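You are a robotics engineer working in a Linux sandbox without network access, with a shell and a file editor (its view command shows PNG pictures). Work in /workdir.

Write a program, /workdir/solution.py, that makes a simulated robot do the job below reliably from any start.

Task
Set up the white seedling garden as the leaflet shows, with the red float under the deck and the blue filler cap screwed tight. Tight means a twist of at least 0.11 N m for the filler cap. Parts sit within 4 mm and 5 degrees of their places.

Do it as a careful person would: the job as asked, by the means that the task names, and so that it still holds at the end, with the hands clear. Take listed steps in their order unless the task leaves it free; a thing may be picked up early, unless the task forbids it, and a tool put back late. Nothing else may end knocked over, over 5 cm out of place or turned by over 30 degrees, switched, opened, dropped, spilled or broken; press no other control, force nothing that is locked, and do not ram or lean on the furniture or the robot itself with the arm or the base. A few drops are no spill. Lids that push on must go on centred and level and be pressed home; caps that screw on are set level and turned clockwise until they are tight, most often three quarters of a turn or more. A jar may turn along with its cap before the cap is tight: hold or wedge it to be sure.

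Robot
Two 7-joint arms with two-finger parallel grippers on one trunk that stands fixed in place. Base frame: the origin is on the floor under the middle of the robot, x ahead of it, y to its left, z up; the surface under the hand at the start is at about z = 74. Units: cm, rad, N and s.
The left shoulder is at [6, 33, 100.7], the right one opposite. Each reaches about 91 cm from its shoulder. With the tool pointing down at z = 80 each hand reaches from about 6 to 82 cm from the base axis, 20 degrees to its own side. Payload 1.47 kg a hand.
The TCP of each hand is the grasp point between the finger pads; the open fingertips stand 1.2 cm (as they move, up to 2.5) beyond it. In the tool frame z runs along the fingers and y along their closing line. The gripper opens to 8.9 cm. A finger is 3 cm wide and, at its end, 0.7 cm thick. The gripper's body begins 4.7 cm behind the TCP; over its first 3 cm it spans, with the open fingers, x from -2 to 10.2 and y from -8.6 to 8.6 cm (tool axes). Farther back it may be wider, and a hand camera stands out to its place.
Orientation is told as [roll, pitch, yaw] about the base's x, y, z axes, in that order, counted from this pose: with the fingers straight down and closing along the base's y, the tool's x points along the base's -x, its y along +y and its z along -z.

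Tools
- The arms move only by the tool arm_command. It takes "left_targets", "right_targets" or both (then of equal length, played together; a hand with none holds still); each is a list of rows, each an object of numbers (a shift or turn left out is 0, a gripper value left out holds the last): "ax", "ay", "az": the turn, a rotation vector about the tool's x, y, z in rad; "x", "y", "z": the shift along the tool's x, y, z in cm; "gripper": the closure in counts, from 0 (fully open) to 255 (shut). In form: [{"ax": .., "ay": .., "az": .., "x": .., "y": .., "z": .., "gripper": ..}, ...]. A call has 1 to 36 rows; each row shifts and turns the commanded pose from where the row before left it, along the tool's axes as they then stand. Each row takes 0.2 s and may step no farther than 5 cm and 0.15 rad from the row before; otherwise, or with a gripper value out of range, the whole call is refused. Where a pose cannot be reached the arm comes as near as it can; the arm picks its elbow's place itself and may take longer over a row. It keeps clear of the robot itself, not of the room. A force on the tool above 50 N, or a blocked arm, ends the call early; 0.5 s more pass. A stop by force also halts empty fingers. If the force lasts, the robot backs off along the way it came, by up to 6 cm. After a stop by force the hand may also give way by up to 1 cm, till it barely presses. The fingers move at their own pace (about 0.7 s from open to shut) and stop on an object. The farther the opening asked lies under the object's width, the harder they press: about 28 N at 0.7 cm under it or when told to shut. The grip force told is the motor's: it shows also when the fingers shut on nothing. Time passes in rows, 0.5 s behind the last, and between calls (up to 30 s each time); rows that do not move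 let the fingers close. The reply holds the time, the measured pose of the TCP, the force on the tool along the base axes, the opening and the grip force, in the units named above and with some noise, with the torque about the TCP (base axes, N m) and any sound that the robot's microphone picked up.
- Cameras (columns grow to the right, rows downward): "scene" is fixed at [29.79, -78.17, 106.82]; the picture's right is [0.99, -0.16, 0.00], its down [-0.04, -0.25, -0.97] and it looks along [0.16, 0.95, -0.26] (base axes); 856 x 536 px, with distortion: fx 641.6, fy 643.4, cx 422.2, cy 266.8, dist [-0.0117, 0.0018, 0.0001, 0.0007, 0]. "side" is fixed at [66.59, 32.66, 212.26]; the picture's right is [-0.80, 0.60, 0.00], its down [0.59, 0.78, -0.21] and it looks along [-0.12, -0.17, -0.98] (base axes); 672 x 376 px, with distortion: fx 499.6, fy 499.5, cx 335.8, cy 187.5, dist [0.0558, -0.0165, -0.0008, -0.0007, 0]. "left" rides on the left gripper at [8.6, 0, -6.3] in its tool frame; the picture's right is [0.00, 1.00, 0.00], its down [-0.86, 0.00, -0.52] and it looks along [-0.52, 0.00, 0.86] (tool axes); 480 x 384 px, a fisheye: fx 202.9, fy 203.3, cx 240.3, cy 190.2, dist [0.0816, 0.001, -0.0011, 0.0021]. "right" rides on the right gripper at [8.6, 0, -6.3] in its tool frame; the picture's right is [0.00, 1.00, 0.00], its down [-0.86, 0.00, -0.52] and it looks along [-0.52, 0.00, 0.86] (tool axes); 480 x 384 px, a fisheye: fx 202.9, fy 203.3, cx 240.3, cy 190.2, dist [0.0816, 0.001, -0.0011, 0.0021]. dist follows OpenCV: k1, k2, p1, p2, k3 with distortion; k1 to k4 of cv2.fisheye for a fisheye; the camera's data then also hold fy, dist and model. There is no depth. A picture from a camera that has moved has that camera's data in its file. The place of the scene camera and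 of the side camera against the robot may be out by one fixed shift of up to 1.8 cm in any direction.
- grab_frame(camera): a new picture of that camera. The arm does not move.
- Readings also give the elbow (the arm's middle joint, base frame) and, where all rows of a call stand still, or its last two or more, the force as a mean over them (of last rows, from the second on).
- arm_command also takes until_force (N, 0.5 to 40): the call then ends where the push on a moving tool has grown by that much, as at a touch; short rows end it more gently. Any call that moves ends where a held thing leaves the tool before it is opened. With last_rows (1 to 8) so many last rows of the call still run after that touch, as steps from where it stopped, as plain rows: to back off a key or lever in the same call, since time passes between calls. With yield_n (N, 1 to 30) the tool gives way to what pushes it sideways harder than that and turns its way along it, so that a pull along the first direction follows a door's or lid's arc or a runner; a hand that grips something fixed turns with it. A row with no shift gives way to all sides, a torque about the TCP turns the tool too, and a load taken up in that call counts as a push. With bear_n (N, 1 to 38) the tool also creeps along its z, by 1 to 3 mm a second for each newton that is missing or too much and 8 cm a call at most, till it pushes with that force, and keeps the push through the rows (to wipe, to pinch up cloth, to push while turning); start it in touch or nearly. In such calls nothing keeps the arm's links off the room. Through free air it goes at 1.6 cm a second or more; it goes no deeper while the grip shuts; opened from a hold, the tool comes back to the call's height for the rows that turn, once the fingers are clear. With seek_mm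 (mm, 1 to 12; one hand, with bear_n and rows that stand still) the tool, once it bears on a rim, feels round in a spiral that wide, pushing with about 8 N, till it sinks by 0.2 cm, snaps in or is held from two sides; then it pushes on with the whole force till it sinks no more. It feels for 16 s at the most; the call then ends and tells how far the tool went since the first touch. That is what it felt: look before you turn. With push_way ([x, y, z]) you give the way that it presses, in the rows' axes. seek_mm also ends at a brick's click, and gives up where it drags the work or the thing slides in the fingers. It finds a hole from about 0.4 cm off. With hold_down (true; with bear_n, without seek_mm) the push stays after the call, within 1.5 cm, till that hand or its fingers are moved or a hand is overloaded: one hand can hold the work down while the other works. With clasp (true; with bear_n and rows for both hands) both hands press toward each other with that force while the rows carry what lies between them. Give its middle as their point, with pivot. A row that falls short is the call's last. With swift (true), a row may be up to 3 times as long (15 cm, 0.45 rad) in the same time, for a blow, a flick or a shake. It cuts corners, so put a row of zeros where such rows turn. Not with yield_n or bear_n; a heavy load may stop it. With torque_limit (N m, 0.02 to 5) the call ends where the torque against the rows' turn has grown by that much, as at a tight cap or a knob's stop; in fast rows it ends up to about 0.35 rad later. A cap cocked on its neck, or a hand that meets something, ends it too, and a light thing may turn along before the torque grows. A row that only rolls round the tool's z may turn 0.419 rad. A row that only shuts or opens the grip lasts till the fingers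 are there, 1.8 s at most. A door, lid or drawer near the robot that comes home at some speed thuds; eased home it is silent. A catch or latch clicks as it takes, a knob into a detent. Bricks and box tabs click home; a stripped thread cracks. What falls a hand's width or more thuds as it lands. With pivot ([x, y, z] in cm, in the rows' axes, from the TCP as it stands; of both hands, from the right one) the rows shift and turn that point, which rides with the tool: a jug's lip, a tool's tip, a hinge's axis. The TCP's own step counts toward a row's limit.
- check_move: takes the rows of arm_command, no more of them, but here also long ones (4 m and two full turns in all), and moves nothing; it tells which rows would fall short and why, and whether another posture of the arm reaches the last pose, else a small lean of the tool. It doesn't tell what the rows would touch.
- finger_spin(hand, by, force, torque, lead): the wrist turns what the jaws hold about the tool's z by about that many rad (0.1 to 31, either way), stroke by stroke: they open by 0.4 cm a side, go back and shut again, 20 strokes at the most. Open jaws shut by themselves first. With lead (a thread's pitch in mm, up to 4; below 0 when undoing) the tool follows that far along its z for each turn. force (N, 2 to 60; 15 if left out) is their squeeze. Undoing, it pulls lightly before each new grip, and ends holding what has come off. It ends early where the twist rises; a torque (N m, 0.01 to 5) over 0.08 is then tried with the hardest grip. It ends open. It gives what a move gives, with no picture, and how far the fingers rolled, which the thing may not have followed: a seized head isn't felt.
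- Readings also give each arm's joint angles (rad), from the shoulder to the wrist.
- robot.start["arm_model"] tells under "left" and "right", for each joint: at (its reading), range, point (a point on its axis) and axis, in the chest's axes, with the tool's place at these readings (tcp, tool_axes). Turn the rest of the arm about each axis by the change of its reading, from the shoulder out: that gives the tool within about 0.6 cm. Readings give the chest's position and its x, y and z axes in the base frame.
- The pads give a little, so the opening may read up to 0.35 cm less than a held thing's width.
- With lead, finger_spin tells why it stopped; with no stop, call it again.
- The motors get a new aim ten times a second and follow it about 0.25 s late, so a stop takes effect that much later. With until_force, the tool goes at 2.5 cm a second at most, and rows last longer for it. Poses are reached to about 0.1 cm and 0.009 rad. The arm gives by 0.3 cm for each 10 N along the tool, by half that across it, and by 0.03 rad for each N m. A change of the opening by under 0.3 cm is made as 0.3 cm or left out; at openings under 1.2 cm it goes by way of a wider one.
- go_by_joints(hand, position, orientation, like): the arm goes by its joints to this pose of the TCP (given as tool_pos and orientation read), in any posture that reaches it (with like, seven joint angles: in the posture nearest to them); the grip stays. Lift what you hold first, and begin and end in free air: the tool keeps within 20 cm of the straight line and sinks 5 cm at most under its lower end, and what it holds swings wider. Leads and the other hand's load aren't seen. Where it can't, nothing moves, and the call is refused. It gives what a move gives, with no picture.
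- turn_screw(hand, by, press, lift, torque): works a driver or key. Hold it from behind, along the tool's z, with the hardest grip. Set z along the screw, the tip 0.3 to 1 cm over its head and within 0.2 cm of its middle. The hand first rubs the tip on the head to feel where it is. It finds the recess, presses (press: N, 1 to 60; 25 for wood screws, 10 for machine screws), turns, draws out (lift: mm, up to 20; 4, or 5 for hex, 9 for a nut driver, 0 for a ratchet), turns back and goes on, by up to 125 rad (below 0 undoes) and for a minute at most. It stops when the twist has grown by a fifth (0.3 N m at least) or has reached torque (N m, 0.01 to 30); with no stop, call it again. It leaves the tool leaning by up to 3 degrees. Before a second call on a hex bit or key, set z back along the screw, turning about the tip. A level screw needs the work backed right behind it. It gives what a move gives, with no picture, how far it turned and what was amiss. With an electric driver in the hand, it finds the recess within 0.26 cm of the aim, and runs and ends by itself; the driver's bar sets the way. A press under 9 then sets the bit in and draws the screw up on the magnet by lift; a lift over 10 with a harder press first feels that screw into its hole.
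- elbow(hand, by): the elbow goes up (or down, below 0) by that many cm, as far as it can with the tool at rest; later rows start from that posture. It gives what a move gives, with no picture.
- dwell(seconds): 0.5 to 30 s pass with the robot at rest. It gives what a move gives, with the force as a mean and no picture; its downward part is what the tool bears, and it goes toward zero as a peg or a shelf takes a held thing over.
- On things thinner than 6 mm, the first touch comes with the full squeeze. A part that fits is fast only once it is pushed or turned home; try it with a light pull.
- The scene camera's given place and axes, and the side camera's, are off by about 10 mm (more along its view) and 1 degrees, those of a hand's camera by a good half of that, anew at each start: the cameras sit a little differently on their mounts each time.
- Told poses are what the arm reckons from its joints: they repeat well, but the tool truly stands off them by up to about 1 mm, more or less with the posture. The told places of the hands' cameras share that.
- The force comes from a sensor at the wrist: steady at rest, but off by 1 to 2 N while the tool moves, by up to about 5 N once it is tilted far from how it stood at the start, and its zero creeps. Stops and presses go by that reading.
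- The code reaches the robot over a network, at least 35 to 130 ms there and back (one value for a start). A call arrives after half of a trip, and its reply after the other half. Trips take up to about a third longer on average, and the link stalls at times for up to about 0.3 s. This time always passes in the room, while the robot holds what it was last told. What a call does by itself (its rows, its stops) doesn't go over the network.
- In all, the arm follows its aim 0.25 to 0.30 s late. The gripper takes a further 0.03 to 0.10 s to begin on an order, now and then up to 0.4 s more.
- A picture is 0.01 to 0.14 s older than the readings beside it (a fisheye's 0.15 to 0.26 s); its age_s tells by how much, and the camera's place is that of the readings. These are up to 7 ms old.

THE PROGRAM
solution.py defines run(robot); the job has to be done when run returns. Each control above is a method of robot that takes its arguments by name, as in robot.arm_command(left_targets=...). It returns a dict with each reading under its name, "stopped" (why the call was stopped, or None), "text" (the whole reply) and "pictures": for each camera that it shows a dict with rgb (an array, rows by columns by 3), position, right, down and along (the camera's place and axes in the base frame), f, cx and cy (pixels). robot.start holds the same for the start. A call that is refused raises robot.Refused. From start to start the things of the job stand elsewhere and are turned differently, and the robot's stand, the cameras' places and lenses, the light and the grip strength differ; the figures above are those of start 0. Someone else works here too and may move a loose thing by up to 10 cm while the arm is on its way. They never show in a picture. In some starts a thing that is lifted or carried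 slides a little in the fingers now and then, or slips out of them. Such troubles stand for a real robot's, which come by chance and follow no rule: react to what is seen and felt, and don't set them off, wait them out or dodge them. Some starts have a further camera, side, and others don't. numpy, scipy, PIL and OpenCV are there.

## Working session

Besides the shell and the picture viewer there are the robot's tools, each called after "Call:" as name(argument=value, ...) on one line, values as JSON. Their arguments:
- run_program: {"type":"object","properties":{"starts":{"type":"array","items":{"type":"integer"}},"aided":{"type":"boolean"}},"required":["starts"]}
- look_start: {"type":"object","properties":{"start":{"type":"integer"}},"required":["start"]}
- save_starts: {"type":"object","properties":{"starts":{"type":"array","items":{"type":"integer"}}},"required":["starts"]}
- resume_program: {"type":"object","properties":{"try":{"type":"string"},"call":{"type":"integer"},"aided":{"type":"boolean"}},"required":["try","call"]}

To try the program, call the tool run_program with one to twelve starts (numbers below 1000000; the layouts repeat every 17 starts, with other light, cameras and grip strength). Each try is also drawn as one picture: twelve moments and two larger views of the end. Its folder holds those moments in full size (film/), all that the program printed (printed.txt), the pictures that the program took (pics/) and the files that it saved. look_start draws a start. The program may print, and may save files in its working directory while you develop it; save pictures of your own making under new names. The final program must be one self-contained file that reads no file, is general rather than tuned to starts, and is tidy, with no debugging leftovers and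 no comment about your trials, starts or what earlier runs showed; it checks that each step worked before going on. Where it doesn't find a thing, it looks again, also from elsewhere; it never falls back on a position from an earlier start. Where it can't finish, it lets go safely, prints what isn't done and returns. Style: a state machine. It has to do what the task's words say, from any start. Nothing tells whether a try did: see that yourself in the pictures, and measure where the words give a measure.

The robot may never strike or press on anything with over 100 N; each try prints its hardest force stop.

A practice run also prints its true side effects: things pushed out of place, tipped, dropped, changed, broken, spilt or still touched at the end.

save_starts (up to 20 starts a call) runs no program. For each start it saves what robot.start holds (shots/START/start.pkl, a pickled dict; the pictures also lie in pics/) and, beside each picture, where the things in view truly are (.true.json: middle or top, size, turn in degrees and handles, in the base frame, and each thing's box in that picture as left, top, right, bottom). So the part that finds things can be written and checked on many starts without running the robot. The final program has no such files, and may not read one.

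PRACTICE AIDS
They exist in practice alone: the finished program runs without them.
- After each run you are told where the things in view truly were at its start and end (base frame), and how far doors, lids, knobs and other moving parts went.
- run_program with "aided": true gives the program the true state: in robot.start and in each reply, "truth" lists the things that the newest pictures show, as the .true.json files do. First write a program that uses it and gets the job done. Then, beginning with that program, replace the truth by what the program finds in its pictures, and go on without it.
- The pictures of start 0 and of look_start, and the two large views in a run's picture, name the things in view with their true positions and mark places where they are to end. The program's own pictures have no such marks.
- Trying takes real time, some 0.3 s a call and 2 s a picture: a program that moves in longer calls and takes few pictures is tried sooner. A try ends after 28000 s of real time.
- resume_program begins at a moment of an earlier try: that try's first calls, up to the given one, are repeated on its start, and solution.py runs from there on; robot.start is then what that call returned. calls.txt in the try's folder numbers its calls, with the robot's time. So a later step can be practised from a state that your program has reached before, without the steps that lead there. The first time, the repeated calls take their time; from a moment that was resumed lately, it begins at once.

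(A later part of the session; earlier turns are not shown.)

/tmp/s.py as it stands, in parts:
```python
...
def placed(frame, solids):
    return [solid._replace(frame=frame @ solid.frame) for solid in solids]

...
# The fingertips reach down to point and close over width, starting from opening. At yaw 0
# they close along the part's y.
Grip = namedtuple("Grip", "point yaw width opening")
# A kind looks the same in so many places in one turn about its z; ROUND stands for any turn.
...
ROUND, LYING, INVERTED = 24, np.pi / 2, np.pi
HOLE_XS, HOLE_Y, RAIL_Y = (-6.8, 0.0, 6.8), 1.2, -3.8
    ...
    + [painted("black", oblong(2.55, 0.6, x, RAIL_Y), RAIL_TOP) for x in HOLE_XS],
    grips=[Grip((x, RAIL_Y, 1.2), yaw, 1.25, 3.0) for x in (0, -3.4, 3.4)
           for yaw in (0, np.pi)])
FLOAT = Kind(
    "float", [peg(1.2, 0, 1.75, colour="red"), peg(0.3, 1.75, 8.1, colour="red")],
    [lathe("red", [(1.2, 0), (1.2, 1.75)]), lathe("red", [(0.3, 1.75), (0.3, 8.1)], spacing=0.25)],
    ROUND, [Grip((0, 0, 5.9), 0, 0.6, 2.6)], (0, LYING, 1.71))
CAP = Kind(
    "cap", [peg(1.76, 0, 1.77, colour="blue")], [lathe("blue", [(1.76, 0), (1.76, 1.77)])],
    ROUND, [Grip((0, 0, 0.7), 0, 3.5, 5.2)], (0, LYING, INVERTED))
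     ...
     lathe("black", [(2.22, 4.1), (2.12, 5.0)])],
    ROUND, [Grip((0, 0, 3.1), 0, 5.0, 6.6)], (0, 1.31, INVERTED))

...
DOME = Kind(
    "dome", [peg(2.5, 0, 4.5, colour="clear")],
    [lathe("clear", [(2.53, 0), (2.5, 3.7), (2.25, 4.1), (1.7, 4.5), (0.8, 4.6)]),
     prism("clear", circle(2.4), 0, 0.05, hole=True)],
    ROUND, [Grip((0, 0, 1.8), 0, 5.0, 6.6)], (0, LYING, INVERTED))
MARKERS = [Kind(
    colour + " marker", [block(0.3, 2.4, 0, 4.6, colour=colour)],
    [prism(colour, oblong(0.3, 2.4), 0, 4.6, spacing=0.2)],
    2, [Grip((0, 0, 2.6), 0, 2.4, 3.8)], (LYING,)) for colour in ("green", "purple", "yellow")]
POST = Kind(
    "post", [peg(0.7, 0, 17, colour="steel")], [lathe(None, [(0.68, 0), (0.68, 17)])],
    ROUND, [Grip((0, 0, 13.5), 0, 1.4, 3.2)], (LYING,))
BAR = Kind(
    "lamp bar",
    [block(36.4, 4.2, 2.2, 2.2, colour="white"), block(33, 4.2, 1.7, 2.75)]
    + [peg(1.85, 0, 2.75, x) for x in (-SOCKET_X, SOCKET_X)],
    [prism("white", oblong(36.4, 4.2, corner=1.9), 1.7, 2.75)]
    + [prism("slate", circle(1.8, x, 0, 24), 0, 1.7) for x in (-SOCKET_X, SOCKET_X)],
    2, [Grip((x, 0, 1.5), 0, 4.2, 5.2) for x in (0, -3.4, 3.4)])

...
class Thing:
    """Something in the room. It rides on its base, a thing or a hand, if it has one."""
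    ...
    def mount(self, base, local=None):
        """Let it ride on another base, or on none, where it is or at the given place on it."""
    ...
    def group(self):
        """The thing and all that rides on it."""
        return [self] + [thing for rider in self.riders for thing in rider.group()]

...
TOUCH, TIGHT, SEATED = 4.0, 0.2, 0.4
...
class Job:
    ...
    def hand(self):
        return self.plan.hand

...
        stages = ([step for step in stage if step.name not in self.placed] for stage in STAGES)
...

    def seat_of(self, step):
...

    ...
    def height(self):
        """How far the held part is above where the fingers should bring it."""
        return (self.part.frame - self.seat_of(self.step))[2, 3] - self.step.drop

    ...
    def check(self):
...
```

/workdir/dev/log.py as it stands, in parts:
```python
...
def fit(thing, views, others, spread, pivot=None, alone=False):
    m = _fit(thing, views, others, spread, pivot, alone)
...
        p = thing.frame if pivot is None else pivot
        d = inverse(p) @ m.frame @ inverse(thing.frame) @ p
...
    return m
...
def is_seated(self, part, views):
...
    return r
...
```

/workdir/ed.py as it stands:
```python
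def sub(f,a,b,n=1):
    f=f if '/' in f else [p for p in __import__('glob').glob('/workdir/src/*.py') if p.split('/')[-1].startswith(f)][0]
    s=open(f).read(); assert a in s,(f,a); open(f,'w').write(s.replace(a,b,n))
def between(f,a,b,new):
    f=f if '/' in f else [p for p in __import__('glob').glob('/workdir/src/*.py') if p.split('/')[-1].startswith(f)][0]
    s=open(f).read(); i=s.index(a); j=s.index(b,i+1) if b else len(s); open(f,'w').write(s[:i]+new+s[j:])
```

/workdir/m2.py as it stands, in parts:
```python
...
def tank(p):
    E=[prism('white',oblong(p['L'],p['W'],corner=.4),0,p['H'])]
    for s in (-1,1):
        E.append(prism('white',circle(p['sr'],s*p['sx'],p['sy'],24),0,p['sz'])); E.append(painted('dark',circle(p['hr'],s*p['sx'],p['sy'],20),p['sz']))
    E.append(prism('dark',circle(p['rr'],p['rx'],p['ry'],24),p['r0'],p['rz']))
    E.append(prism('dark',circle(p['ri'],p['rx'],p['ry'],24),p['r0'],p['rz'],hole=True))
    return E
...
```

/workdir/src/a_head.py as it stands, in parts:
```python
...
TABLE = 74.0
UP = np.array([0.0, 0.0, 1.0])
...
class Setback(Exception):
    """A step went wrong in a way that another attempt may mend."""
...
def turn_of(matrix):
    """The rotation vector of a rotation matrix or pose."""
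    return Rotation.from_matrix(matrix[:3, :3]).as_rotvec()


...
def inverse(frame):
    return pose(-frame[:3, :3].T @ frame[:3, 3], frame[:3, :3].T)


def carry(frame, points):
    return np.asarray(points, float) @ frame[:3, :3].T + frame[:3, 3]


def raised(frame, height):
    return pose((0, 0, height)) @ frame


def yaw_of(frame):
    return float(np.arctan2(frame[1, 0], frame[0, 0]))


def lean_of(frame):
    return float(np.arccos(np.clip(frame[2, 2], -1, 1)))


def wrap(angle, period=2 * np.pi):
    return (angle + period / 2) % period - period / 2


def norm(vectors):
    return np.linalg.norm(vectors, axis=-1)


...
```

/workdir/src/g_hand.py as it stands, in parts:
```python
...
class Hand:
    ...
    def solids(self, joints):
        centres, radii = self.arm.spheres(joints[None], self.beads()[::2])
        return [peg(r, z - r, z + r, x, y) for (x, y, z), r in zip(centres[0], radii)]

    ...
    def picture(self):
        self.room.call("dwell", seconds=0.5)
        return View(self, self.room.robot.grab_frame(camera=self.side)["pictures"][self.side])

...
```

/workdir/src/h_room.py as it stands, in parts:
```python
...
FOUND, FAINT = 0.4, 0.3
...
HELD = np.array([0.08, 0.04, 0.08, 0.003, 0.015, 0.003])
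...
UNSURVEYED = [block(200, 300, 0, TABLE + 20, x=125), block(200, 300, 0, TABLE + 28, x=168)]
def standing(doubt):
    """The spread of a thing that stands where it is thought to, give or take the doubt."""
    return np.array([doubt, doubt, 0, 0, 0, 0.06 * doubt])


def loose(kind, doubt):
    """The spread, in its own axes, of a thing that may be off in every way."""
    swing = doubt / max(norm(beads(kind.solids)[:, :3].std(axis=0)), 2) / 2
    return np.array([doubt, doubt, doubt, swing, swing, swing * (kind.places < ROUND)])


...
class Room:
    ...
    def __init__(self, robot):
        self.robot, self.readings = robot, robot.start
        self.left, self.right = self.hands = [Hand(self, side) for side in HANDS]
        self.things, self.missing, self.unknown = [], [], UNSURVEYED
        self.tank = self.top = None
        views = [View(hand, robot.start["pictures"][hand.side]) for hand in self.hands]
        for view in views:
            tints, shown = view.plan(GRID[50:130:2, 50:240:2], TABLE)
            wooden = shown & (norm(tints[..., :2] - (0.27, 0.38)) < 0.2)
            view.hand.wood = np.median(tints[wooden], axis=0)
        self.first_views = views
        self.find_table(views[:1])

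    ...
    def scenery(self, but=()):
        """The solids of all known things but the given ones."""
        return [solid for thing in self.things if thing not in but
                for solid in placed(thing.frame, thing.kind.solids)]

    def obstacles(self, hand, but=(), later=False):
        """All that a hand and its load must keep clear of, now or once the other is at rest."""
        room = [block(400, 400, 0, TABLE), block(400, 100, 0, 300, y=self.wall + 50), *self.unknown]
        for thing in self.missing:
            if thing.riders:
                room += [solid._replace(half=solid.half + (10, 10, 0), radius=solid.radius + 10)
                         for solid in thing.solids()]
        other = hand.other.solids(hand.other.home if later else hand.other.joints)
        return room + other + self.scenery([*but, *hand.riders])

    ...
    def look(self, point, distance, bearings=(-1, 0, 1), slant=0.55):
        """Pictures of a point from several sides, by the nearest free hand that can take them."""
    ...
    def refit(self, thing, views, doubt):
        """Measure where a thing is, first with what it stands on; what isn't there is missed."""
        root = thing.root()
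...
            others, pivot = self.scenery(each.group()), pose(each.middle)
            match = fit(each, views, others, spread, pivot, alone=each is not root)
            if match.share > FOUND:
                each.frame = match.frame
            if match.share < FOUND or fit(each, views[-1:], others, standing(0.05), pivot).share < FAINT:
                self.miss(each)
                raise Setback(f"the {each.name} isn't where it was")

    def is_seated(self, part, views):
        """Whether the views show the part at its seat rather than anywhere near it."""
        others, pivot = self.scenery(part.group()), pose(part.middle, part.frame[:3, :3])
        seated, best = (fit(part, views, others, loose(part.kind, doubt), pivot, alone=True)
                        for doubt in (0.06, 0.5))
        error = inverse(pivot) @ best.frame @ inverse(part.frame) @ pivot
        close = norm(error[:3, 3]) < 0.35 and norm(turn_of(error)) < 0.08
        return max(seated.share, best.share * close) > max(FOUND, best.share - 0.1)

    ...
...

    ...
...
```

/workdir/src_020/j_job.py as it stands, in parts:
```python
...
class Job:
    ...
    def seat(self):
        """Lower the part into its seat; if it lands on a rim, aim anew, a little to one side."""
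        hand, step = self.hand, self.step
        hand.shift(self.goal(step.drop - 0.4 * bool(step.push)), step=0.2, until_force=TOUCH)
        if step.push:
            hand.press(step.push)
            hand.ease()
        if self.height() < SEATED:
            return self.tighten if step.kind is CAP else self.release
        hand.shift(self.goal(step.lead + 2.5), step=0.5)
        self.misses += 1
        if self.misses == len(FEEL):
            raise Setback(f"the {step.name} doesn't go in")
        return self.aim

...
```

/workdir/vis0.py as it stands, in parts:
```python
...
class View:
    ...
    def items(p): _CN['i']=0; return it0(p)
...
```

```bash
        if match.share < 0.6:
            raise Setback(f"the {hand.side} camera's pictures of the deck don't agree")
        hand.doubt = 0.2

    # Finding what isn't

    def miss(self, thing):
        thing.mount(None)
        self.things = [other for other in self.things if other not in thing.group()]
        self.missing.append(thing)

    def take_stock(self, views):
        """Miss the loose parts that the views should show and don't."""
        for thing in self.things:
            if thing.kind.grips and not thing.base:
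                match = fit(thing, views, self.scenery([thing]), standing(0.2), pose(thing.middle))
                if match.count > 60 and match.share < FAINT:
                    self.miss(thing)

    def find(self, thing, views, area, rest=STANDING, yaws=None, tries=5):
        """Ratings and frames of the places where a thing like this one seems to rest."""
        others, believed, found = self.scenery(thing.group()), thing.frame, []
        doubt = 0.5 if thing.kind.places == ROUND else 1.0
        turns = thing.kind.places < ROUND or rest[2, 2] ** 2 < 0.9
        spread = np.array([doubt, doubt, 0, 0, 0, 0.08 * turns])
        for thing.frame, score in spot(thing, views, others, rest, area, yaws):
            if tries and self.is_free(thing, -0.05):
                match, tries = fit(thing, views, others, spread, pose(thing.middle)), tries - 1
                if match.share > FOUND and match.hits > 20:
                    found.append((match.share * score ** 0.3, match.frame))
        thing.frame = believed
        return sorted(found, key=lambda pair: -pair[0])

    def add(self, make, views, count=1, area=None, **options):
        """Find so many things of a sort standing on the table; tells those that weren't found."""
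        wanted = [make() for _ in range(count)]
        area = self.top + (2, -2) if area is None else area
        for _, frame in self.find(make(), views, area, tries=4 + 2 * count, **options):
            if wanted:
                wanted[0].frame = frame
                if self.is_free(wanted[0], 0.2):
                    self.things += wanted.pop(0).group()
        return wanted

    def pin_down(self, thing, views):
        """Measure how a thing lies about where it is thought to be; tells whether it is there."""
        kind, others = thing.kind, self.scenery(thing.group())
        floor = min((floor for floor, _ in self.floors()), key=lambda floor: abs(floor - thing.floor))
        centre, rests = carry(inverse(thing.frame), thing.middle), []
        for lean in {0, *kind.leans}:
            for yaw in np.arange(0, 6, 0.5 if 0 < lean < INVERTED else 6 if kind.places == ROUND else np.pi):
                frame = upright(0, 0, 0, yaw_of(thing.frame) + yaw) @ resting(kind, lean, floor)
                rests.append(pose((*(thing.middle - carry(frame, centre))[:2], 0)) @ frame)
        level = fit_from(rests, thing, views, others, np.array([0.6, 0.6, 0, 0, 0, 0.13]), pose(thing.middle))
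        starts = [raised(frame, height) for frame in (thing.frame, level.frame) for height in (0, 1.2)]
        free = fit_from(starts, thing, views, others, loose(kind, 0.6))
        match = free if free.share > level.share + 0.1 else level
        thing.frame = match.frame
        return match.share > 0.5

    def refind(self, thing, views):
        """Look for a missing thing in the views, and make sure of it from close by."""
        guesses = [guess for floor, area in self.floors() for lean in {0, *thing.kind.leans}
                   for guess in self.find(thing, views, area, resting(thing.kind, lean, floor), tries=3)]
        near = fit_from([thing.frame, raised(thing.frame, 1.2)], thing, views,
                        self.scenery(thing.group()), loose(thing.kind, 0.6))
        guesses += [(near.share, near.frame)] * int(near.share > FOUND)
        tried = []
        for _, thing.frame in sorted(guesses, key=lambda pair: -pair[0]):
            if len(tried) < 2 and all(norm(thing.middle - point) > 3 for point in tried):
                tried.append(thing.middle)
                close = self.look(thing.middle, 42 if thing.riders else 22)
                if close and self.pin_down(thing, close) and self.is_free(thing, -0.3):
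                    self.missing.remove(thing)
                    self.things += thing.group()
                    return
E
python3 - <<'E'
from ed import *
sub('h','''        for each, spread in {thing: standing(0.1), root: standing(doubt)}.items().__reversed__():
''','''        for each, spread in [(root, standing(doubt))] + [(thing, standing(0.1))] * (thing is not root):
''')
E
cat > src/i_plan.py <<'E'


# ---------------------------------------------------------------- the leaflet's steps

# A part goes to its seat on the part of an earlier step, its base. It comes in from lead above
# the seat. It is pressed home with push, after feeling round by seek if it lands on a rim. Where
# the fingers don't fit it is let go at drop above the seat, and from up to fall if it has slid.
# A long part hides its base from the hand's camera.
Step = namedtuple("Step", "name kind base seat lead push seek drop fall long",
                  defaults=(0, 0, 0, 0, False))
PLACES = ("at the float's end", "in the middle", "at the cap's end")


def in_holes(kind, z, lead, **options):
    return [Step(f"{kind.name} {place}", kind, "deck", pose((x, HOLE_Y, z)), lead, **options)
            for place, x in zip(PLACES, HOLE_XS)]


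STAGES = [
    [Step("float", FLOAT, "tank", pose((STEM_X, HOLE_Y, FLOOR)), 1.7, drop=0.1, fall=1.5)],
    [Step("deck", DECK, "tank", pose((0, 0, LEDGE)), 2.7, push=6, long=True)],
    [Step("filler cap", CAP, "deck", pose((NECK_X, HOLE_Y, 0.65)), 1.6, push=7, seek=4, drop=0.7)],
    in_holes(CUP, PLATE - 3.75, 3.75, drop=0.8, fall=3.0),
    in_holes(PLUG, PLATE - 3.35, 4.6, drop=0.7, fall=6.0),
    in_holes(DOME, PLATE + 0.4, 3.0, push=7, seek=4),
    [Step(kind.name, kind, "deck", upright(x, RAIL_Y, 0.7, np.pi / 2), 1.2, push=5)
     for kind, x in zip(MARKERS, HOLE_XS)],
    [Step(f"post {place}", POST, "tank", pose((x, 0, 3.0)), 3.5, push=8, seek=4)
     for place, x in zip(PLACES[::2], (-SOCKET_X, SOCKET_X))],
    [Step("lamp bar", BAR, "tank", pose((0, 0, 18.3)), 1.7, push=8, seek=4, long=True)]]


def aside(kind, spot, lean):
    """A step of no stage, that puts a part down on the table so that it can be gripped anew."""
    seat = upright(*spot[:2, 3], 0, yaw_of(spot)) @ resting(kind, lean, TABLE)
    return Step(kind.name, kind, None, seat, 0, drop=0.1, fall=5.0)


# ---------------------------------------------------------------- choosing a grip

# A tool that is tilted about its closing line reaches farther, and can stand a lying part up.
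# Above zero the camera is on top.
TILTS = (0.0, 0.15, -0.15, 0.3, -0.3, 0.45, -0.45, 0.6, 0.78)
RIGHTING_TILTS = (0.0, 0.3, -0.3, 0.6, -0.6, 0.8, 1.0, 1.15)
PICK_RISE, RELEASE_ROOM, TOPPLED = 9.0, 0.8, 0.6

# hold is the tool's pose in the part's frame.
Plan = namedtuple("Plan", "cost hand grip hold")
# A straight way down to a part, or a seat, at frame; joints is the posture at its top.
Way = namedtuple("Way", "cost frame joints")


def hold_of(grip, tilt):
    """The tool's pose with the fingers' lowest corner at the grip's point."""
    heading = turn(grip.yaw * UP)
    rotation = heading @ turn((0, tilt, 0)) @ TOOL_DOWN
    tip = grip.point + heading @ (-0.85 * np.sin(tilt), 0, 1.5 * abs(np.sin(tilt)))
    return pose(tip - fingertip(grip.width) * rotation[:, 2], rotation)


def holds_for(part):
    """The costs, grips and holds with which a part can be taken as it stands or lies."""
    if lean_of(part.frame) < TOPPLED:
        return [(3 * abs(tilt) + 0.1 * abs(grip.point[0]), grip, hold_of(grip, tilt))
                for tilt in TILTS for grip in part.kind.grips]
    grip, holds = part.kind.grips[0], []
    waist = carry(part.frame, grip.point + 0.8 * UP)
    depth = np.clip(waist[2] - part.floor - 0.25, -0.1, 1.2)
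    heading = np.arctan2(part.frame[1, 2], part.frame[0, 2])
    for tilt, yaw in product(RIGHTING_TILTS if depth > 0.1 else [0], (heading, heading + np.pi)):
        hold = inverse(part.frame) @ hold_of(grip._replace(point=waist - depth * UP, yaw=yaw), tilt)
        holds.append((abs(tilt) + 1.5 * np.arccos(np.clip(-hold[2, 2], -1, 1)) ** 2, grip, hold))
    return sorted(holds, key=lambda option: option[0])


def best_way(hand, frames, hold, rise, openings, obstacles):
    """The best of the frames, all alike, at which the hand can come down with the hold."""
    strokes = [[raised(frame @ hold, share * rise) for share in (1, 0.6, 0.3, 0)] for frame in frames]
    spheres = np.vstack([PALM_BEADS] + [finger_beads(opening) for opening in openings])
    costs, joints = hand.postures(strokes, Bodies(obstacles), spheres)
    best = np.argmin(costs)
    return Way(costs[best], frames[best], joints[best])


def spins(count):
    return [upright(0, 0, 0, 2 * np.pi * k / count) for k in range(count)]


def way_to_part(plan, part, obstacles):
    places = part.kind.places if abs(part.frame[2, 2]) > np.cos(TOPPLED) else 1
    return best_way(plan.hand, [part.frame @ spin for spin in spins(places)], plan.hold, PICK_RISE,
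                    (plan.grip.opening, plan.grip.width), obstacles)


def way_to_seat(plan, step, seat, obstacles):
    rise = max(step.lead + 3, step.drop + 2, TABLE + RIM + 3 - seat[2, 3]) - step.drop
    places = step.kind.places if lean_of(seat) < TOPPLED else ROUND
    frames = [pose(seat[:3, 3] + step.drop * UP) @ spin @ pose(rotation=seat[:3, :3])
              for spin in spins(places)]
    return best_way(plan.hand, frames, plan.hold, rise, (plan.grip.width + RELEASE_ROOM,), obstacles)


def plan_for(room, part, step, seat):
    """The hand and hold that serve best both to take the part and to seat it, or None."""
    best = Plan(np.inf, None, None, None)
    obstacles = {hand: room.obstacles(hand, [part], later=True) for hand in room.hands}
    for (cost, grip, hold), hand in product(holds_for(part), room.hands):
        plan = Plan(cost + max(0, -hand.arm.sign * part.frame[1, 3]) / 20, hand, grip, hold)
        if plan.cost + 0.5 < best.cost:
            plan = plan._replace(cost=plan.cost + way_to_part(plan, part, obstacles[hand]).cost)
        if plan.cost + 0.5 < best.cost:
            plan = plan._replace(cost=plan.cost + way_to_seat(plan, step, seat, obstacles[hand]).cost)
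            best = min(best, plan, key=lambda plan: plan.cost)
    return best if best.hand else None
E
cat > src/j_job.py <<'E'


# ---------------------------------------------------------------- the state machine

TOUCH, TIGHT, SEATED = 4.0, 0.2, 0.4
MOST_SETBACKS = 7
# Where to aim in turn, against the seat, when a part lands on a rim.
FEEL = ((0, 0), (0.15, 0), (-0.15, 0), (0, 0.15), (0, -0.15), (0.3, 0), (-0.3, 0))
# Shifts along the tool's x and z, and turns about its y, by which a part may have slid.
SMALL_SLIDES = list(product((-1.2, 0, 1.2), (-1.2, 0, 1.2), (0,)))
ALL_SLIDES = list(product((-1.6, 0, 1.6), (-4.5, -3, -1.5, 0, 1.5), (-0.8, -0.4, 0, 0.4, 0.8)))


class Job:
    """Each state is a method that returns the next state; a Setback leads to recover."""

    def __init__(self, robot):
        self.room = Room(robot)
        self.placed, self.spots, self.setbacks = {}, [], 0
        self.step = self.part = self.plan = self.heading = None
        self.targets, self.views, self.misses, self.usual_share = [], [], 0, 1.0

    def run(self, state):
        while state:
            try:
                state = state()
            except (Setback, self.room.robot.Refused) as trouble:
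                print(f"Setback: {trouble}")
                self.setbacks += 1
                state = self.recover if self.setbacks < MOST_SETBACKS else self.finish

    @property
    def hand(self):
        return self.plan.hand

    def open_steps(self):
        """The steps that are still to do, stage by stage."""
        stages = ([step for step in stage if step.name not in self.placed] for stage in STAGES)
        return [stage for stage in stages if stage]

    def seat_of(self, step):
        return self.placed[step.base].frame @ step.seat if step.base else step.seat

    def targets_for(self, step, part):
        """Where the part may be taken, best first: its seat, or places left free on the table."""
        stands, targets = 0 in part.kind.leans, []
        for lean, spot in product((0, LYING) if stands else (LYING, 0), self.spots):
            target = aside(part.kind, spot, lean)
            others = Bodies(self.room.scenery([part]))
            spheres = beads(placed(target.seat, part.kind.solids))
            if (others.distance(spheres[:, :3]) - spheres[:, 3]).min() > 2:
                targets.append(target)
        return [step] * (not stands or lean_of(part.frame) < TOPPLED) + targets

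    def lookouts(self):
        """Points over the table, on each hand's side, that show all of it between them."""
        return [np.array([x, y, TABLE]) for x in (58, 72, 46) for y in (-22, 24)]

    # Finding the parts

    def survey(self):
        """Find all things on the table, and how the hands' cameras sit."""
        room = self.room
        room.things, room.missing, room.unknown, views = [], [], UNSURVEYED, list(room.first_views)
        for hand, point in zip((room.right, room.left), self.lookouts()[2 * (self.setbacks % 3):]):
            views += hand.look_round(point, 44, (0, hand.arm.sign * np.pi / 2, np.pi))
            hand.rest()
        deck, tank = Thing(DECK), Thing(TANK)
        for deck.frame, _ in spot(deck, views, [], STANDING, room.top)[:1]:
            room.orient(deck, views[2:3], with_mount(1.0))
        room.things.append(deck)
        room.calibrate(room.right, deck, views, 1.0)
        room.calibrate(room.left, deck, views, 0.1)
        room.find_table([view for view in views if view.hand is room.left])
        if room.add(lambda: Thing(BAR), views) + room.add(lambda: tank, views) + room.add(loaded_rack, views):
            raise Setback("the tank, the lamp bar or the rack isn't to be seen")
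        room.orient(tank, views, standing(0.3))
        behind = (tank.frame[0, 3] + 5, room.top[0, 1] - 10), room.top[1]
        room.add(leaflet, views, 2, behind, yaws=np.arange(-1.8, -1.3, 0.05))
        room.unknown = []
        for hand in room.hands:
            close = hand.look_round(deck.frame[:3, 3], 22, np.arange(4) * np.pi / 2)
            hand.rest()
            room.calibrate(hand, deck, close, 0.1, 0.3)
            views += close
        for kind, count in ((FLOAT, 1), (CAP, 1), (CUP, 3), (PLUG, 3), (DOME, 3)):
            room.missing += room.add(lambda: Thing(kind), views, count)
        room.tank = self.placed["tank"] = tank
        self.setbacks = 0
        return self.choose

    def search(self):
        """Look for what is missing: first round where it was last known, then all over."""
        room, views = self.room, []
        last = [thing.middle * (1, 1, 0) + TABLE * UP for thing in room.missing if thing.middle[2] > TABLE]
        for point, distance in [(point, 34) for point in last[:1]] + [(point, 44) for point in self.lookouts()]:
            views = views[-3:] + room.look(point, distance)
            if views:
                room.take_stock(views)
                for thing in list(room.missing):
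                    room.refind(thing, views)
            if not room.missing:
                return self.examine if self.plan and self.hand.riders else self.choose
        print(f"The {room.missing[0].name} is nowhere to be seen.")
        return self.finish

    # Taking a part to its seat

    def choose(self):
        """Take up the next open step, with the part that has farthest to go."""
        room = self.room
        if room.missing:
            return self.search
        if not self.open_steps():
            return self.finish
        options = [(step, part, self.targets_for(step, part)) for step in self.open_steps()[0]
                   for part in room.things if part.kind is step.kind and part not in self.placed.values()]
        options.sort(key=lambda option: -norm((self.seat_of(option[0]) - option[1].frame)[:3, 3]))
        for direct in (True, False):
            for step, self.part, targets in options:
                for index, self.step in enumerate(targets):
                    if (self.step is step) == direct:
                        self.plan = plan_for(room, self.part, self.step, self.seat_of(self.step))
                        if self.plan:
                            self.targets = targets[index:]
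                            return self.approach
        print(f"No hand has a way to take the {self.part.name}.")
        return self.finish

    def approach(self):
        """Bring the open hand over the part, and see whether it is still there."""
        room, hand, part = self.room, self.hand, self.part
        hand.other.rest()
        if self.step.long:
            seat = self.seat_of(self.step)
            views = hand.look_round(seat[:3, 3], 20, yaw_of(seat) + np.array([0, np.pi]))
            room.refit(room.tank, views or room.look(seat[:3, 3], 26), 0.5)
        way = way_to_part(self.plan, part, room.obstacles(hand, [part]))
        if np.isinf(way.cost):
            raise Setback(f"there is no way to the {part.name}")
        part.frame = way.frame
        hand.set_opening(self.plan.grip.opening)
        hand.travel(way.joints)
        self.views = [hand.picture()]
        room.refit(part, self.views, 0.5)
        return self.grasp

    def grasp(self):
        """Reach in with another look on the way, close the fingers and lift the part."""
        room, hand, part = self.room, self.hand, self.part
        _, _, grip, hold = self.plan
        hand.shift(raised(part.frame @ hold, 7.5))
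        for height in (3.5, 0):
            if hand.shift(raised(part.frame @ hold, height), until_force=TOUCH):
                raise Setback(f"the hand met something on its way to the {part.name}")
            self.views.append(hand.picture())
            room.refit(part, self.views, 0.1)
        hand.shift(part.frame @ hold)
        if (part.middle - part.floor)[2] < 0.3:
            hand.shift(raised(hand.frame, -0.5), step=0.1, until_force=2)
            hand.shift(raised(hand.frame, 0.1))
        hand.set_opening(0)
        if abs(hand.opening - grip.width + 0.15) > 0.45:
            raise Setback(f"the fingers didn't close on the {part.name}")
        if not part.base and lean_of(part.frame) < 0.02 and part.floor < TABLE + 0.1:
            self.spots.append(part.frame)
            self.spots = sorted(self.spots, key=lambda spot: norm(spot[:2, 3] - (45, 0)))[:4]
        part.mount(hand)
        part.local = pose((0, -carry(part.local, grip.point)[1], 0)) @ part.local
        self.misses, self.usual_share = 0, 1.0
        if hand.shift(raised(hand.frame, PICK_RISE), step=2.5) or not hand.grips:
            raise Setback(f"the {part.name} didn't come along")
        return self.carry

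    def carry(self):
        """Bring the part over the first of its targets that it can reach as it is held."""
        room, hand = self.room, self.hand
        plan = self.plan._replace(hold=inverse(self.part.local))
        for target in self.targets:
            seat = self.seat_of(target)
            for drop in np.arange(target.drop, max(target.drop, target.fall) + 0.1, 0.7):
                self.step = target._replace(drop=drop)
                way = way_to_seat(plan, self.step, seat, room.obstacles(hand))
                if np.isfinite(way.cost):
                    self.heading = pose(rotation=seat[:3, :3].T @ way.frame[:3, :3])
                    with suppress(Unreachable):
                        hand.travel(way.joints)
                        return self.aim if target.base else self.put_down
        raise Setback(f"there is no way to put the {self.part.name} anywhere")

    def goal(self, height):
        """The tool's pose that holds the part so high over its seat."""
        seat = self.seat_of(self.step) @ pose((*FEEL[self.misses % len(FEEL)], 0)) @ self.heading
        return raised(seat, height) @ inverse(self.part.local)

    def height(self):
        """How far the held part is above where the fingers should bring it."""
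        return (self.part.frame - self.seat_of(self.step))[2, 3] - self.step.drop

    def fit_load(self, views, others, slides):
        """The matches of the held part where it is thought to be, and where it may have slid."""
        hand, part = self.hand, self.part
        held = HELD_LONG if part.kind in (DECK, BAR) else HELD
        kept = fit(part, views, others, held, hand.frame)
        if kept.share > 0.75:
            return kept, kept
        frames = [hand.frame @ nudge((x, 0, z, 0, swing, 0)) @ part.local for x, z, swing in slides]
        return kept, fit_from(frames, part, views, others, np.maximum(SLID, held), hand.frame)

    def aim(self):
        """Measure the seat, and the part in the fingers, and line them up."""
        room, hand, part, step = self.room, self.hand, self.part, self.step
        views = []
        for doubt in (0.5, 0.1):
            views.append(hand.picture())
            if not hand.grips:
                raise Setback(f"the {part.name} isn't in the hand")
            kept, slid = self.fit_load([view.carried() for view in views], [], SMALL_SLIDES)
            if kept.share < min(self.usual_share - 0.15, max(0.5, slid.share - 0.22)):
                return self.examine
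            if kept.share > (0.55 if step.long else 0.7):
                part.frame = kept.frame
            if not step.long:
                room.refit(room.tank, views, doubt)
            if hand.shift(self.goal(max(step.lead, step.drop) + 0.7), until_force=TOUCH):
                raise Setback(f"the {part.name} met something over its seat")
        return self.seat

    def seat(self):
        """Lower the part into its seat; if it stays on a rim, aim anew, a little to one side."""
        hand, step = self.hand, self.step
        hand.shift(self.goal(step.drop - 0.4 * bool(step.push)), step=0.2, until_force=TOUCH)
        if step.push and self.height() > -0.3 or step.seek and self.height() > SEATED:
            seek = {"seek_mm": step.seek} if step.seek and self.height() > SEATED else {}
            hand.press(step.push, **seek)
            hand.ease()
        if not hand.grips:
            raise Setback(f"the {step.name} slipped out")
        if -0.3 < self.height() < SEATED:
            return self.tighten if step.kind is CAP else self.release
        hand.shift(raised(hand.frame, step.lead + 2.5 - step.drop - self.height()), step=0.5)
        self.misses += 1
        if self.misses == len(FEEL):
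            raise Setback(f"the {step.name} doesn't go in")
        return self.examine if self.misses == (1 if step.seek else 3) else self.aim

    def tighten(self):
        """Turn the cap clockwise, stroke by stroke, bearing down so that the tank stays put."""
        room, hand, cap = self.room, self.hand, self.part
        _, _, grip, hold = self.plan
        centre = self.seat_of(self.step)[:3, 3] + 0.15 * UP
        obstacles = Bodies(room.obstacles(hand, room.tank.group()))
        for stroke in range(24):
            slack, first = hand.twist(centre), hand.frame
            angle = hand.swing_room(centre, -1, hand.beads(), obstacles) + 0.45
            if angle < 0 and hand.swing(centre, angle, 0.09, torque_limit=0.15, **hand.bearing(6)):
                for _ in range(8):
                    hand.swing(centre, -0.06, 0.03, **hand.bearing(6))
                    if hand.twist(centre) - slack > TIGHT:
                        hand.ease()
                        if stroke:
                            return self.release
                        hand.swing(centre, yaw_of(first @ inverse(hand.frame)) % (2 * np.pi) + 0.3, 0.09)
                        raise Setback("the cap is cocked on its neck")
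            hand.ease()
            hand.set_opening(grip.width + RELEASE_ROOM)
            hand.shift(upright(*centre, yaw_of(cap.frame)) @ hold)
            hand.swing(centre, hand.swing_room(centre, 1, hand.beads(), obstacles), 0.14)
            hand.shift(upright(*centre, yaw_of(cap.frame)) @ hold)
            hand.set_opening(0)
            cap.local = inverse(hold)
            if not hand.grips:
                break
        raise Setback("the cap doesn't get tight")

    def let_go(self):
        hand = self.hand
        hand.set_opening(self.plan.grip.width + RELEASE_ROOM)
        self.part.mount(None)
        hand.shift(raised(hand.frame, 7), step=2)

    def release(self):
        self.let_go()
        self.part.mount(self.placed[self.step.base], self.step.seat)
        return self.check

    def check(self):
        """See that the part has its seat; at a stage's end, that all in sight still have theirs."""
        room, part, step = self.room, self.part, self.step
        views = [self.hand.picture()]
        self.placed[step.name] = part
        stage_done = not any(other.kind is step.kind or other.kind in MARKERS and step.kind in MARKERS
                             for stage in self.open_steps() for other in stage)
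        room.refit(room.tank, views, 0.1)
        if stage_done or not room.is_seated(part, views):
            views += room.look(room.tank.middle + 4 * UP, 30 if step.kind in (POST, BAR) else 24,
                               (-0.8, 0.8), 0.55 if step.kind is FLOAT else 0.8)
            room.refit(room.tank, views, 0.1)
            kinds = {DOME, *MARKERS, POST, BAR} if not self.open_steps() else {step.kind}
            for name, other in list(self.placed.items()):
                if other.kind in kinds and not room.is_seated(other, views):
                    room.miss(self.placed.pop(name))
        if room.missing:
            raise Setback(f"the {room.missing[0].name} isn't in its seat")
        self.setbacks = 0
        return self.choose

    # Mending what went wrong

    def examine(self):
        """Have the other hand's camera tell how the part sits in the fingers."""
        room, hand, part = self.room, self.hand, self.part
        own = hand.picture()
        views = room.look(part.middle, 24, (-1.2, -0.4, 0.4, 1.2), 1.0)
        hand.other.rest()
        others = room.scenery([part]) + hand.solids(hand.joints)
        kept, slid = self.fit_load([own] + views, others, ALL_SLIDES)
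        if not hand.grips:
            raise Setback(f"the {part.name} isn't in the hand")
        part.frame = (slid if slid.share > max(kept.share + 0.08, FOUND) else kept).frame
        self.usual_share = fit(part, [own], [], HELD, hand.frame).share
        if views and self.step.long:
            room.refit(room.tank, views, 0.3)
        return self.carry

    def put_down(self):
        """Set the part on the table, and see how it comes to rest."""
        hand = self.hand
        self.misses = 0
        hand.shift(self.goal(self.step.drop + 3))
        hand.shift(self.goal(self.step.drop - 1), step=0.3, until_force=TOUCH)
        hand.ease()
        self.let_go()
        self.room.miss(self.part)
        self.setbacks += 1
        return self.search if self.setbacks < MOST_SETBACKS else self.finish

    def recover(self):
        """Get the hand clear. A held part is carried on, or put down; any other is looked for."""
        room, part = self.room, self.part
        if not room.tank:
            return self.survey
        if self.plan and self.hand.riders and self.hand.grips:
            self.hand.shift(raised(self.hand.frame, 3), until_force=8)
            if room.missing:
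                return self.search
            if self.misses >= len(FEEL) or self.setbacks > 2:
                self.targets = [target for target in self.targets if not target.base] or self.targets
            return self.examine
        if self.plan and part not in self.placed.values():
            if self.hand.opening < self.plan.grip.width + 0.3:
                self.hand.set_opening(self.plan.grip.width + RELEASE_ROOM)
            if self.hand.frame[2, 3] < part.middle[2] + 8:
                self.hand.shift(raised(self.hand.frame, 8), until_force=8)
            if part in room.things:
                room.miss(part)
        return self.choose

    def finish(self):
        """Leave the hands empty and clear, and tell what isn't done."""
        troubles = (Setback, self.room.robot.Refused)
        for hand in self.room.hands:
            with suppress(*troubles):
                if hand.riders:
                    hand.shift(raised(hand.frame, TABLE - self.part.floor), step=0.5, until_force=TOUCH)
                    self.let_go()
        for hand in sorted(self.room.hands, key=lambda hand: -hand.frame[0, 3]):
            with suppress(*troubles):
                hand.rest()
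        left = [step.name for stage in self.open_steps() for step in stage]
        print("Not done: " + ", ".join(left) if left else "The garden is set up.")


def run(robot):
    job = Job(robot)
    job.run(job.survey)
E
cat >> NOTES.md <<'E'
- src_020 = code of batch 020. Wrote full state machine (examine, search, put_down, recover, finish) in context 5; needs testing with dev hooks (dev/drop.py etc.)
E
python3 - <<'E'
from ed import *
between('dev/log.py','def snapshot(job):','class Counted:','''class _P(pickle.Pickler):
    def persistent_id(s, o):
        if isinstance(o, type) and globals().get(o.__name__) is o: return 'class ' + o.__name__
        if isinstance(o, Kind): return 'kind ' + o.name
        if isinstance(o, Hand): return 'hand ' + o.side
        if isinstance(o, View): return 'none -'
def snapshot(job):
    room = job.room; f = io.BytesIO()
    _P(f).dump(({k: v for k, v in vars(job).items() if k not in ('room', 'views')}, {k: v for k, v in vars(room).items() if k not in ('robot', 'readings', 'left', 'right', 'hands')},
                [{k: v for k, v in vars(h).items() if k not in ('room', 'arm')} for h in room.hands]))
    return dict(blob=f.getvalue(), start=DEV['start'], readings=plain(room.readings))
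def restore(robot, s):
    DEV['start'] = s['start']
    room = Room.__new__(Room); room.robot, room.readings = robot, s['start']
    room.left, room.right = room.hands = [Hand(room, side) for side in HANDS]
    room.readings = {**s['readings'], 'stopped': None}
    class U(pickle.Unpickler):
        def persistent_load(s, i):
            a, b = i.split(' ', 1)
            return globals()[b] if a == 'class' else KINDS[b] if a == 'kind' else getattr(room, b) if a == 'hand' else None
    j, r, hs = U(io.BytesIO(s['blob'])).load()
    job = Job.__new__(Job); job.room, job.views = room, []; vars(job).update(j); vars(room).update(r)
    for h, d in zip(room.hands, hs): vars(h).update(d)
    return job
''')
between('dev/log.py','_fit = fit','def dump():','''_fit = fit
def fit(thing, views, others, spread, pivot=None, alone=False):
    m = _fit(thing, views, others, spread, pivot, alone)
    if DEV['job'] and DEV.get('state') not in ('survey', 'search') and not DEV.get('quiet') and not (np.ndim(spread) == 1 and spread[0] == 0.05):
        p = thing.frame if pivot is None else pivot
        d = inverse(p) @ m.frame @ inverse(thing.frame) @ p
        note(f"    fit {thing.name} {m.share:.2f} {m.hits:.0f} d {six(d)}{error(thing, m.frame)}")
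    return m
_fit_from = fit_from
def fit_from(frames, thing, views, others, spread, pivot=None):
    DEV['quiet'] = True; m = _fit_from(frames, thing, views, others, spread, pivot); DEV['quiet'] = False
    p = thing.frame if pivot is None else pivot
    note(f"    best {thing.name} {m.share:.2f} {m.hits:.0f} d {six(inverse(p) @ m.frame @ inverse(thing.frame) @ p)} lean {lean_of(m.frame):.2f}{error(thing, m.frame)}")
    return m
_find = Room.find
def find(self, thing, views, area, rest=STANDING, **o):
    r = _find(self, thing, views, area, rest, **o)
    if r: note(f"    find {thing.name} lean {lean_of(rest):.1f} z {rest[2, 3]:.0f}", *[f"{s:.2f}{f[:2, 3].round(1)}" for s, f in r[:4]])
    return r
Room.find = find
_seated = Room.is_seated
def is_seated(self, part, views):
    r = _seated(self, part, views)
    if not r: note('    DOUBT', part.name, len(views))
    return r
Room.is_seated = is_seated
_pin = Room.pin_down
def pin_down(self, thing, views):
    r = _pin(self, thing, views); note('    PIN', thing.name, r, thing.middle, f'lean {lean_of(thing.frame):.2f}', error(thing, thing.frame)); return r
Room.pin_down = pin_down
_print = print
def print(*a, **k):
    if not k: _print('SAY', *a, file=_trace, flush=True)
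    _print(*a, **k)
''')
sub('dev/log.py',"tilt {lean_of(job.plan.hold @ pose(rotation=TOOL_DOWN)):.2f}\"","tilt {lean_of(job.plan.hold @ pose(rotation=TOOL_DOWN)):.2f}{'' if job.step.base else ' ASIDE'}\"")
sub('dev/log.py',"if name in ('release', 'tighten', 'choose') and job.part is not None and job.step.base in job.placed:","if name in ('release', 'tighten'):")
sub('dev/log.py',"search recover inspect give_up set_aside","search recover examine put_down finish")
sub('dev/log.py',"if DEV['stop'] and DEV['stop'](job, name): return None\n        SNAPS[n, name] = snapshot(job)","SNAPS[n, name] = snapshot(job)\n        if DEV['stop'] and DEV['stop'](job, name): return None")
sub('dev/log.py',"room.unknown = []","room.unknown = []; room.missing = []; room.tank = next((t for t in room.things if t.kind is TANK), None)")
sub('sum.py',"l.startswith(('SLID','SETBACK','!','Setback','DOUBT'))","l.startswith(('SAY','!','DOUBT','PIN','HOOK')) and 'first touch' not in l")
sub('sum.py',"            seats+=state=='SEAT'\n","            seats+=state=='SEAT'\n            if state in ('EXAMINE','PUT_DOWN'): print(f'  {call} {state} {step}')\n")
E
cat build.sh; ./build.sh dev/log.py && python3 -c "import ast;ast.parse(open('solution.py').read())"; python3 -m pyflakes solution.py 2>&1 | head
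```

```text
#!/bin/bash
# build.sh [dev files...] : concatenates src/*.py (+ dev files) into solution.py
cd /workdir; cat src/*.py "$@" | cat -s > /tmp/s.py
python3 - <<'P'
import re
s=open('/tmp/s.py').read()
s=re.sub(r'\n+(?=(def |class |# -----))',lambda m:'\n\n\n',s)
s=re.sub(r'(# -----[^\n]*)\n+(?=def |class )',r'\1\n\n',s)
s=re.sub(r'(\n    [^\n]*\n)\n(?=[A-Z#])',r'\1\n\n',s)
open('/workdir/solution.py','w').write(s.rstrip()+'\n')
P
python3 -m py_compile solution.py && wc -l solution.py
1981 solution.py
python3.13: No module named pyflakesTraceback (most recent call last):
  File "<stdin>", line 67, in <module>
  File "/workdir/ed.py", line 2, in sub
    f=f if '/' in f else [p for p in __import__('glob').glob('/workdir/src/*.py') if p.split('/')[-1].startswith(f)][0]
                         ~~~~~~~~~~~~~~~~~~~~~~~~~~~~~~~~~~~~~~~~~~~~~~~~~~~~~~~~~~~~~~~~~~~~~~~~~~~~~~~~~~~~~~~~~~~^^^
IndexError: list index out of range
```

```bash
cd /workdir && python3 - <<'E'
from ed import *
sub('./sum.py',"l.startswith(('SLID','SETBACK','!','Setback','DOUBT'))","l.startswith(('SAY','!','DOUBT','PIN','HOOK')) and 'first touch' not in l")
sub('./sum.py',"            seats+=state=='SEAT'\n","            seats+=state=='SEAT'\n            if state in ('EXAMINE','PUT_DOWN'): print(f'  {call} {state} {step}')\n")
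sub('dev/log.py','room.missing = []','room.missing = {}')
sub('a','np.arctan2(frame[1, 0], frame[0, 0])','np.arctan2(-frame[0, 1], frame[1, 1])')
sub('d','''# they close along the part's y.
Grip = namedtuple("Grip", "point yaw width opening")''','''# they close along the part's y. A grip with a cost is a second choice.
Grip = namedtuple("Grip", "point yaw width opening cost", defaults=(0,))''')
sub('d','''Grip((x, RAIL_Y, 1.2), yaw, 1.25, 3.0) for''','''Grip((x, RAIL_Y, 1.2), yaw, 1.25, 3.0, 0.1 * abs(x)) for''')
sub('d','''Grip((x, 0, 1.5), 0, 4.2, 5.2) for''','''Grip((x, 0, 1.5), 0, 4.2, 5.2, 0.1 * abs(x)) for''')
sub('d','''[Grip((0, 0, 3.1), 0, 5.0, 6.6)], (0, 1.31, INVERTED))''','''[Grip((0, 0, 3.1), 0, 5.0, 6.6), Grip((0, 0, 4.3), 0, 4.35, 5.9, 8)],
    (0, 1.31, INVERTED))''')
sub('i','0.1 * abs(grip.point[0])','grip.cost')
sub('h','self.things, self.missing, self.unknown = [], [], UNSURVEYED','self.things, self.missing, self.unknown = [], {}, UNSURVEYED')
sub('h','''        for thing in self.missing:
            if thing.riders:
                room += [solid._replace(half=solid.half + (10, 10, 0), radius=solid.radius + 10)
                         for solid in thing.solids()]
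''','''        for thing, haunts in self.missing.items():
            more = 10 * bool(thing.riders)
            room += [solid._replace(half=solid.half + (more, more, 0), radius=solid.radius + more)
                     for frame in haunts for solid in placed(frame, thing.solids(thing.frame))]
''')
between('h','''            if match.share > FOUND:
                each.frame''','''    def is_seated''','''            if match.share > FOUND:
                each.frame = match.frame
            latest = fit(each, views[-1:], others, standing(0.05), pivot)
            if latest.share < FAINT and latest.count > 20:
                self.miss(each)
                raise Setback(f"the {each.name} isn't where it was")

''')
between('h','    def miss(','    def take_stock','''    def miss(self, thing, *haunts):
        """Take a thing out of the room, and note the frames at which it may yet be."""
        thing.mount(None)
        self.things = [other for other in self.things if other not in thing.group()]
        self.missing[thing] = haunts or [thing.frame]

''')
sub('h','''        near = fit_from([thing.frame, raised(thing.frame, 1.2)], thing, views,
                        self.scenery(thing.group()), loose(thing.kind, 0.6))
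        guesses += [(near.share, near.frame)] * int(near.share > FOUND)
''','''        for frame in self.missing[thing]:
            near = fit_from([frame, raised(frame, 1.2)], thing, views, self.scenery(thing.group()),
                            loose(thing.kind, 0.6))
            guesses += [(near.share, near.frame)] * int(near.share > FOUND)
''')
sub('h','self.missing.remove(thing)','del self.missing[thing]')
sub('j','''        self.placed, self.spots, self.setbacks = {}, [], 0
        self.step = self.part = self.plan = self.heading = None''','''        self.placed, self.spots, self.setbacks, self.record = {}, [], 0, 0
        self.step = self.part = self.plan = self.origin = self.heading = None''')
sub('j','''        for lean, spot in product((0, LYING) if stands else (LYING, 0), self.spots):''','''        leans = (LYING, 0) if not stands else (0, LYING)[:len(part.kind.leans)]
        for lean, spot in product(leans, self.spots):''')
sub('j','room.things, room.missing, room.unknown, views = [], [], UNSURVEYED','room.things, room.unknown, views = [], UNSURVEYED')
sub('j','''            room.missing += room.add(lambda: Thing(kind), views, count)''','''            room.missing.update((part, []) for part in room.add(lambda: Thing(kind), views, count))''')
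sub('j','''        last = [thing.middle * (1, 1, 0) + TABLE * UP for thing in room.missing if thing.middle[2] > TABLE]''','''        last = [np.r_[thing.middle[:2], TABLE] for thing, haunts in room.missing.items() if haunts]''')
sub('j','''        print(f"The {room.missing[0].name} is nowhere to be seen.")''','''        print(f"The {next(iter(room.missing)).name} is nowhere to be seen.")''')
sub('j','''        options.sort(key''','''        for step, part, _ in options:
            if step.kind is not CAP and is_at(part, self.seat_of(step)):
                part.mount(self.placed[step.base], step.seat)
                self.placed[step.name] = part
                return self.choose
        options.sort(key''')
sub('j','''        part.mount(hand)
''','''        self.origin = part.frame
        part.mount(hand)
''')
sub('j','''                return self.examine
            if kept.share > (0.55''','''                self.usual_share = kept.share
                raise Setback(f"the {part.name} seems to have slid in the fingers")
            if kept.share > (0.55''')
sub('j','''        if step.push and self.height() > -0.3 or step.seek and self.height() > SEATED:
            seek = {"seek_mm": step.seek} if step.seek and self.height() > SEATED else {}
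''','''        if step.push:
            seek = {"seek_mm": step.seek} if step.seek and self.height() > SEATED else {}
''')
between('j','    def check(self):','    # Mending','''    def check(self):
        """See that the part has its seat; at a stage's end, that all in sight still have theirs."""
        room, part, kind = self.room, self.part, self.step.kind
        views, stage_done = [self.hand.picture()], len(self.open_steps()[0]) == 1
        self.placed[self.step.name] = part
        room.refit(room.tank, views, 0.1)
        if stage_done or not room.is_seated(part, views):
            views += room.look(room.tank.middle + 4 * UP, 30 if kind in (POST, BAR) else 24,
                               (-0.8, 0.8), 0.55 if kind is FLOAT else 0.8)
            room.refit(room.tank, views, 0.1)
            kinds = [kind] if self.open_steps() else [DOME, *MARKERS, POST, BAR]
            for name, other in list(self.placed.items()):
                if other.kind in kinds and not room.is_seated(other, views):
                    room.miss(self.placed.pop(name))
        if room.missing:
            raise Setback(f"the {next(iter(room.missing)).name} isn't in its seat")
        if len(self.placed) > self.record:
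            self.record, self.setbacks = len(self.placed), 0
        return self.choose

''')
sub('j','''        part.frame = (slid if slid.share > max(kept.share + 0.08, FOUND) else kept).frame
        self.usual_share = fit(part, [own], [], HELD, hand.frame).share
''','''        if slid.share > max(kept.share + 0.08, FOUND):
            part.frame = slid.frame
            self.usual_share = fit(part, [own], [], HELD, hand.frame).share
        elif kept.share > FOUND:
            part.frame = kept.frame
''')
sub('j','''            if part in room.things:
                room.miss(part)
''','''            if self.hand.riders:
                room.miss(part, self.origin, self.seat_of(self.step))
            elif part in room.things:
                room.miss(part)
''')
sub('h','''def fit_from(''','''def is_at(thing, frame):
    """Whether the thing has the given place, as nearly as the job asks."""
    middle = carry(frame @ inverse(thing.frame), thing.middle)
    error = inverse(frame) @ thing.frame
    yaw = wrap(yaw_of(error), 2 * np.pi / thing.kind.places) * (thing.kind.places < ROUND)
    return norm(middle - thing.middle) < 0.35 and np.hypot(lean_of(error), yaw) < 0.08


def fit_from(''')
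sub('h','''        error = inverse(pivot) @ best.frame @ inverse(part.frame) @ pivot
        close = norm(error[:3, 3]) < 0.35 and norm(turn_of(error)) < 0.08
        return max(seated.share, best.share * close) > max(FOUND, best.share - 0.1)''','''        return max(seated.share, best.share * is_at(part, best.frame)) > max(FOUND, best.share - 0.1)''')
E
./build.sh dev/log.py
```

```text
2003 solution.py
```

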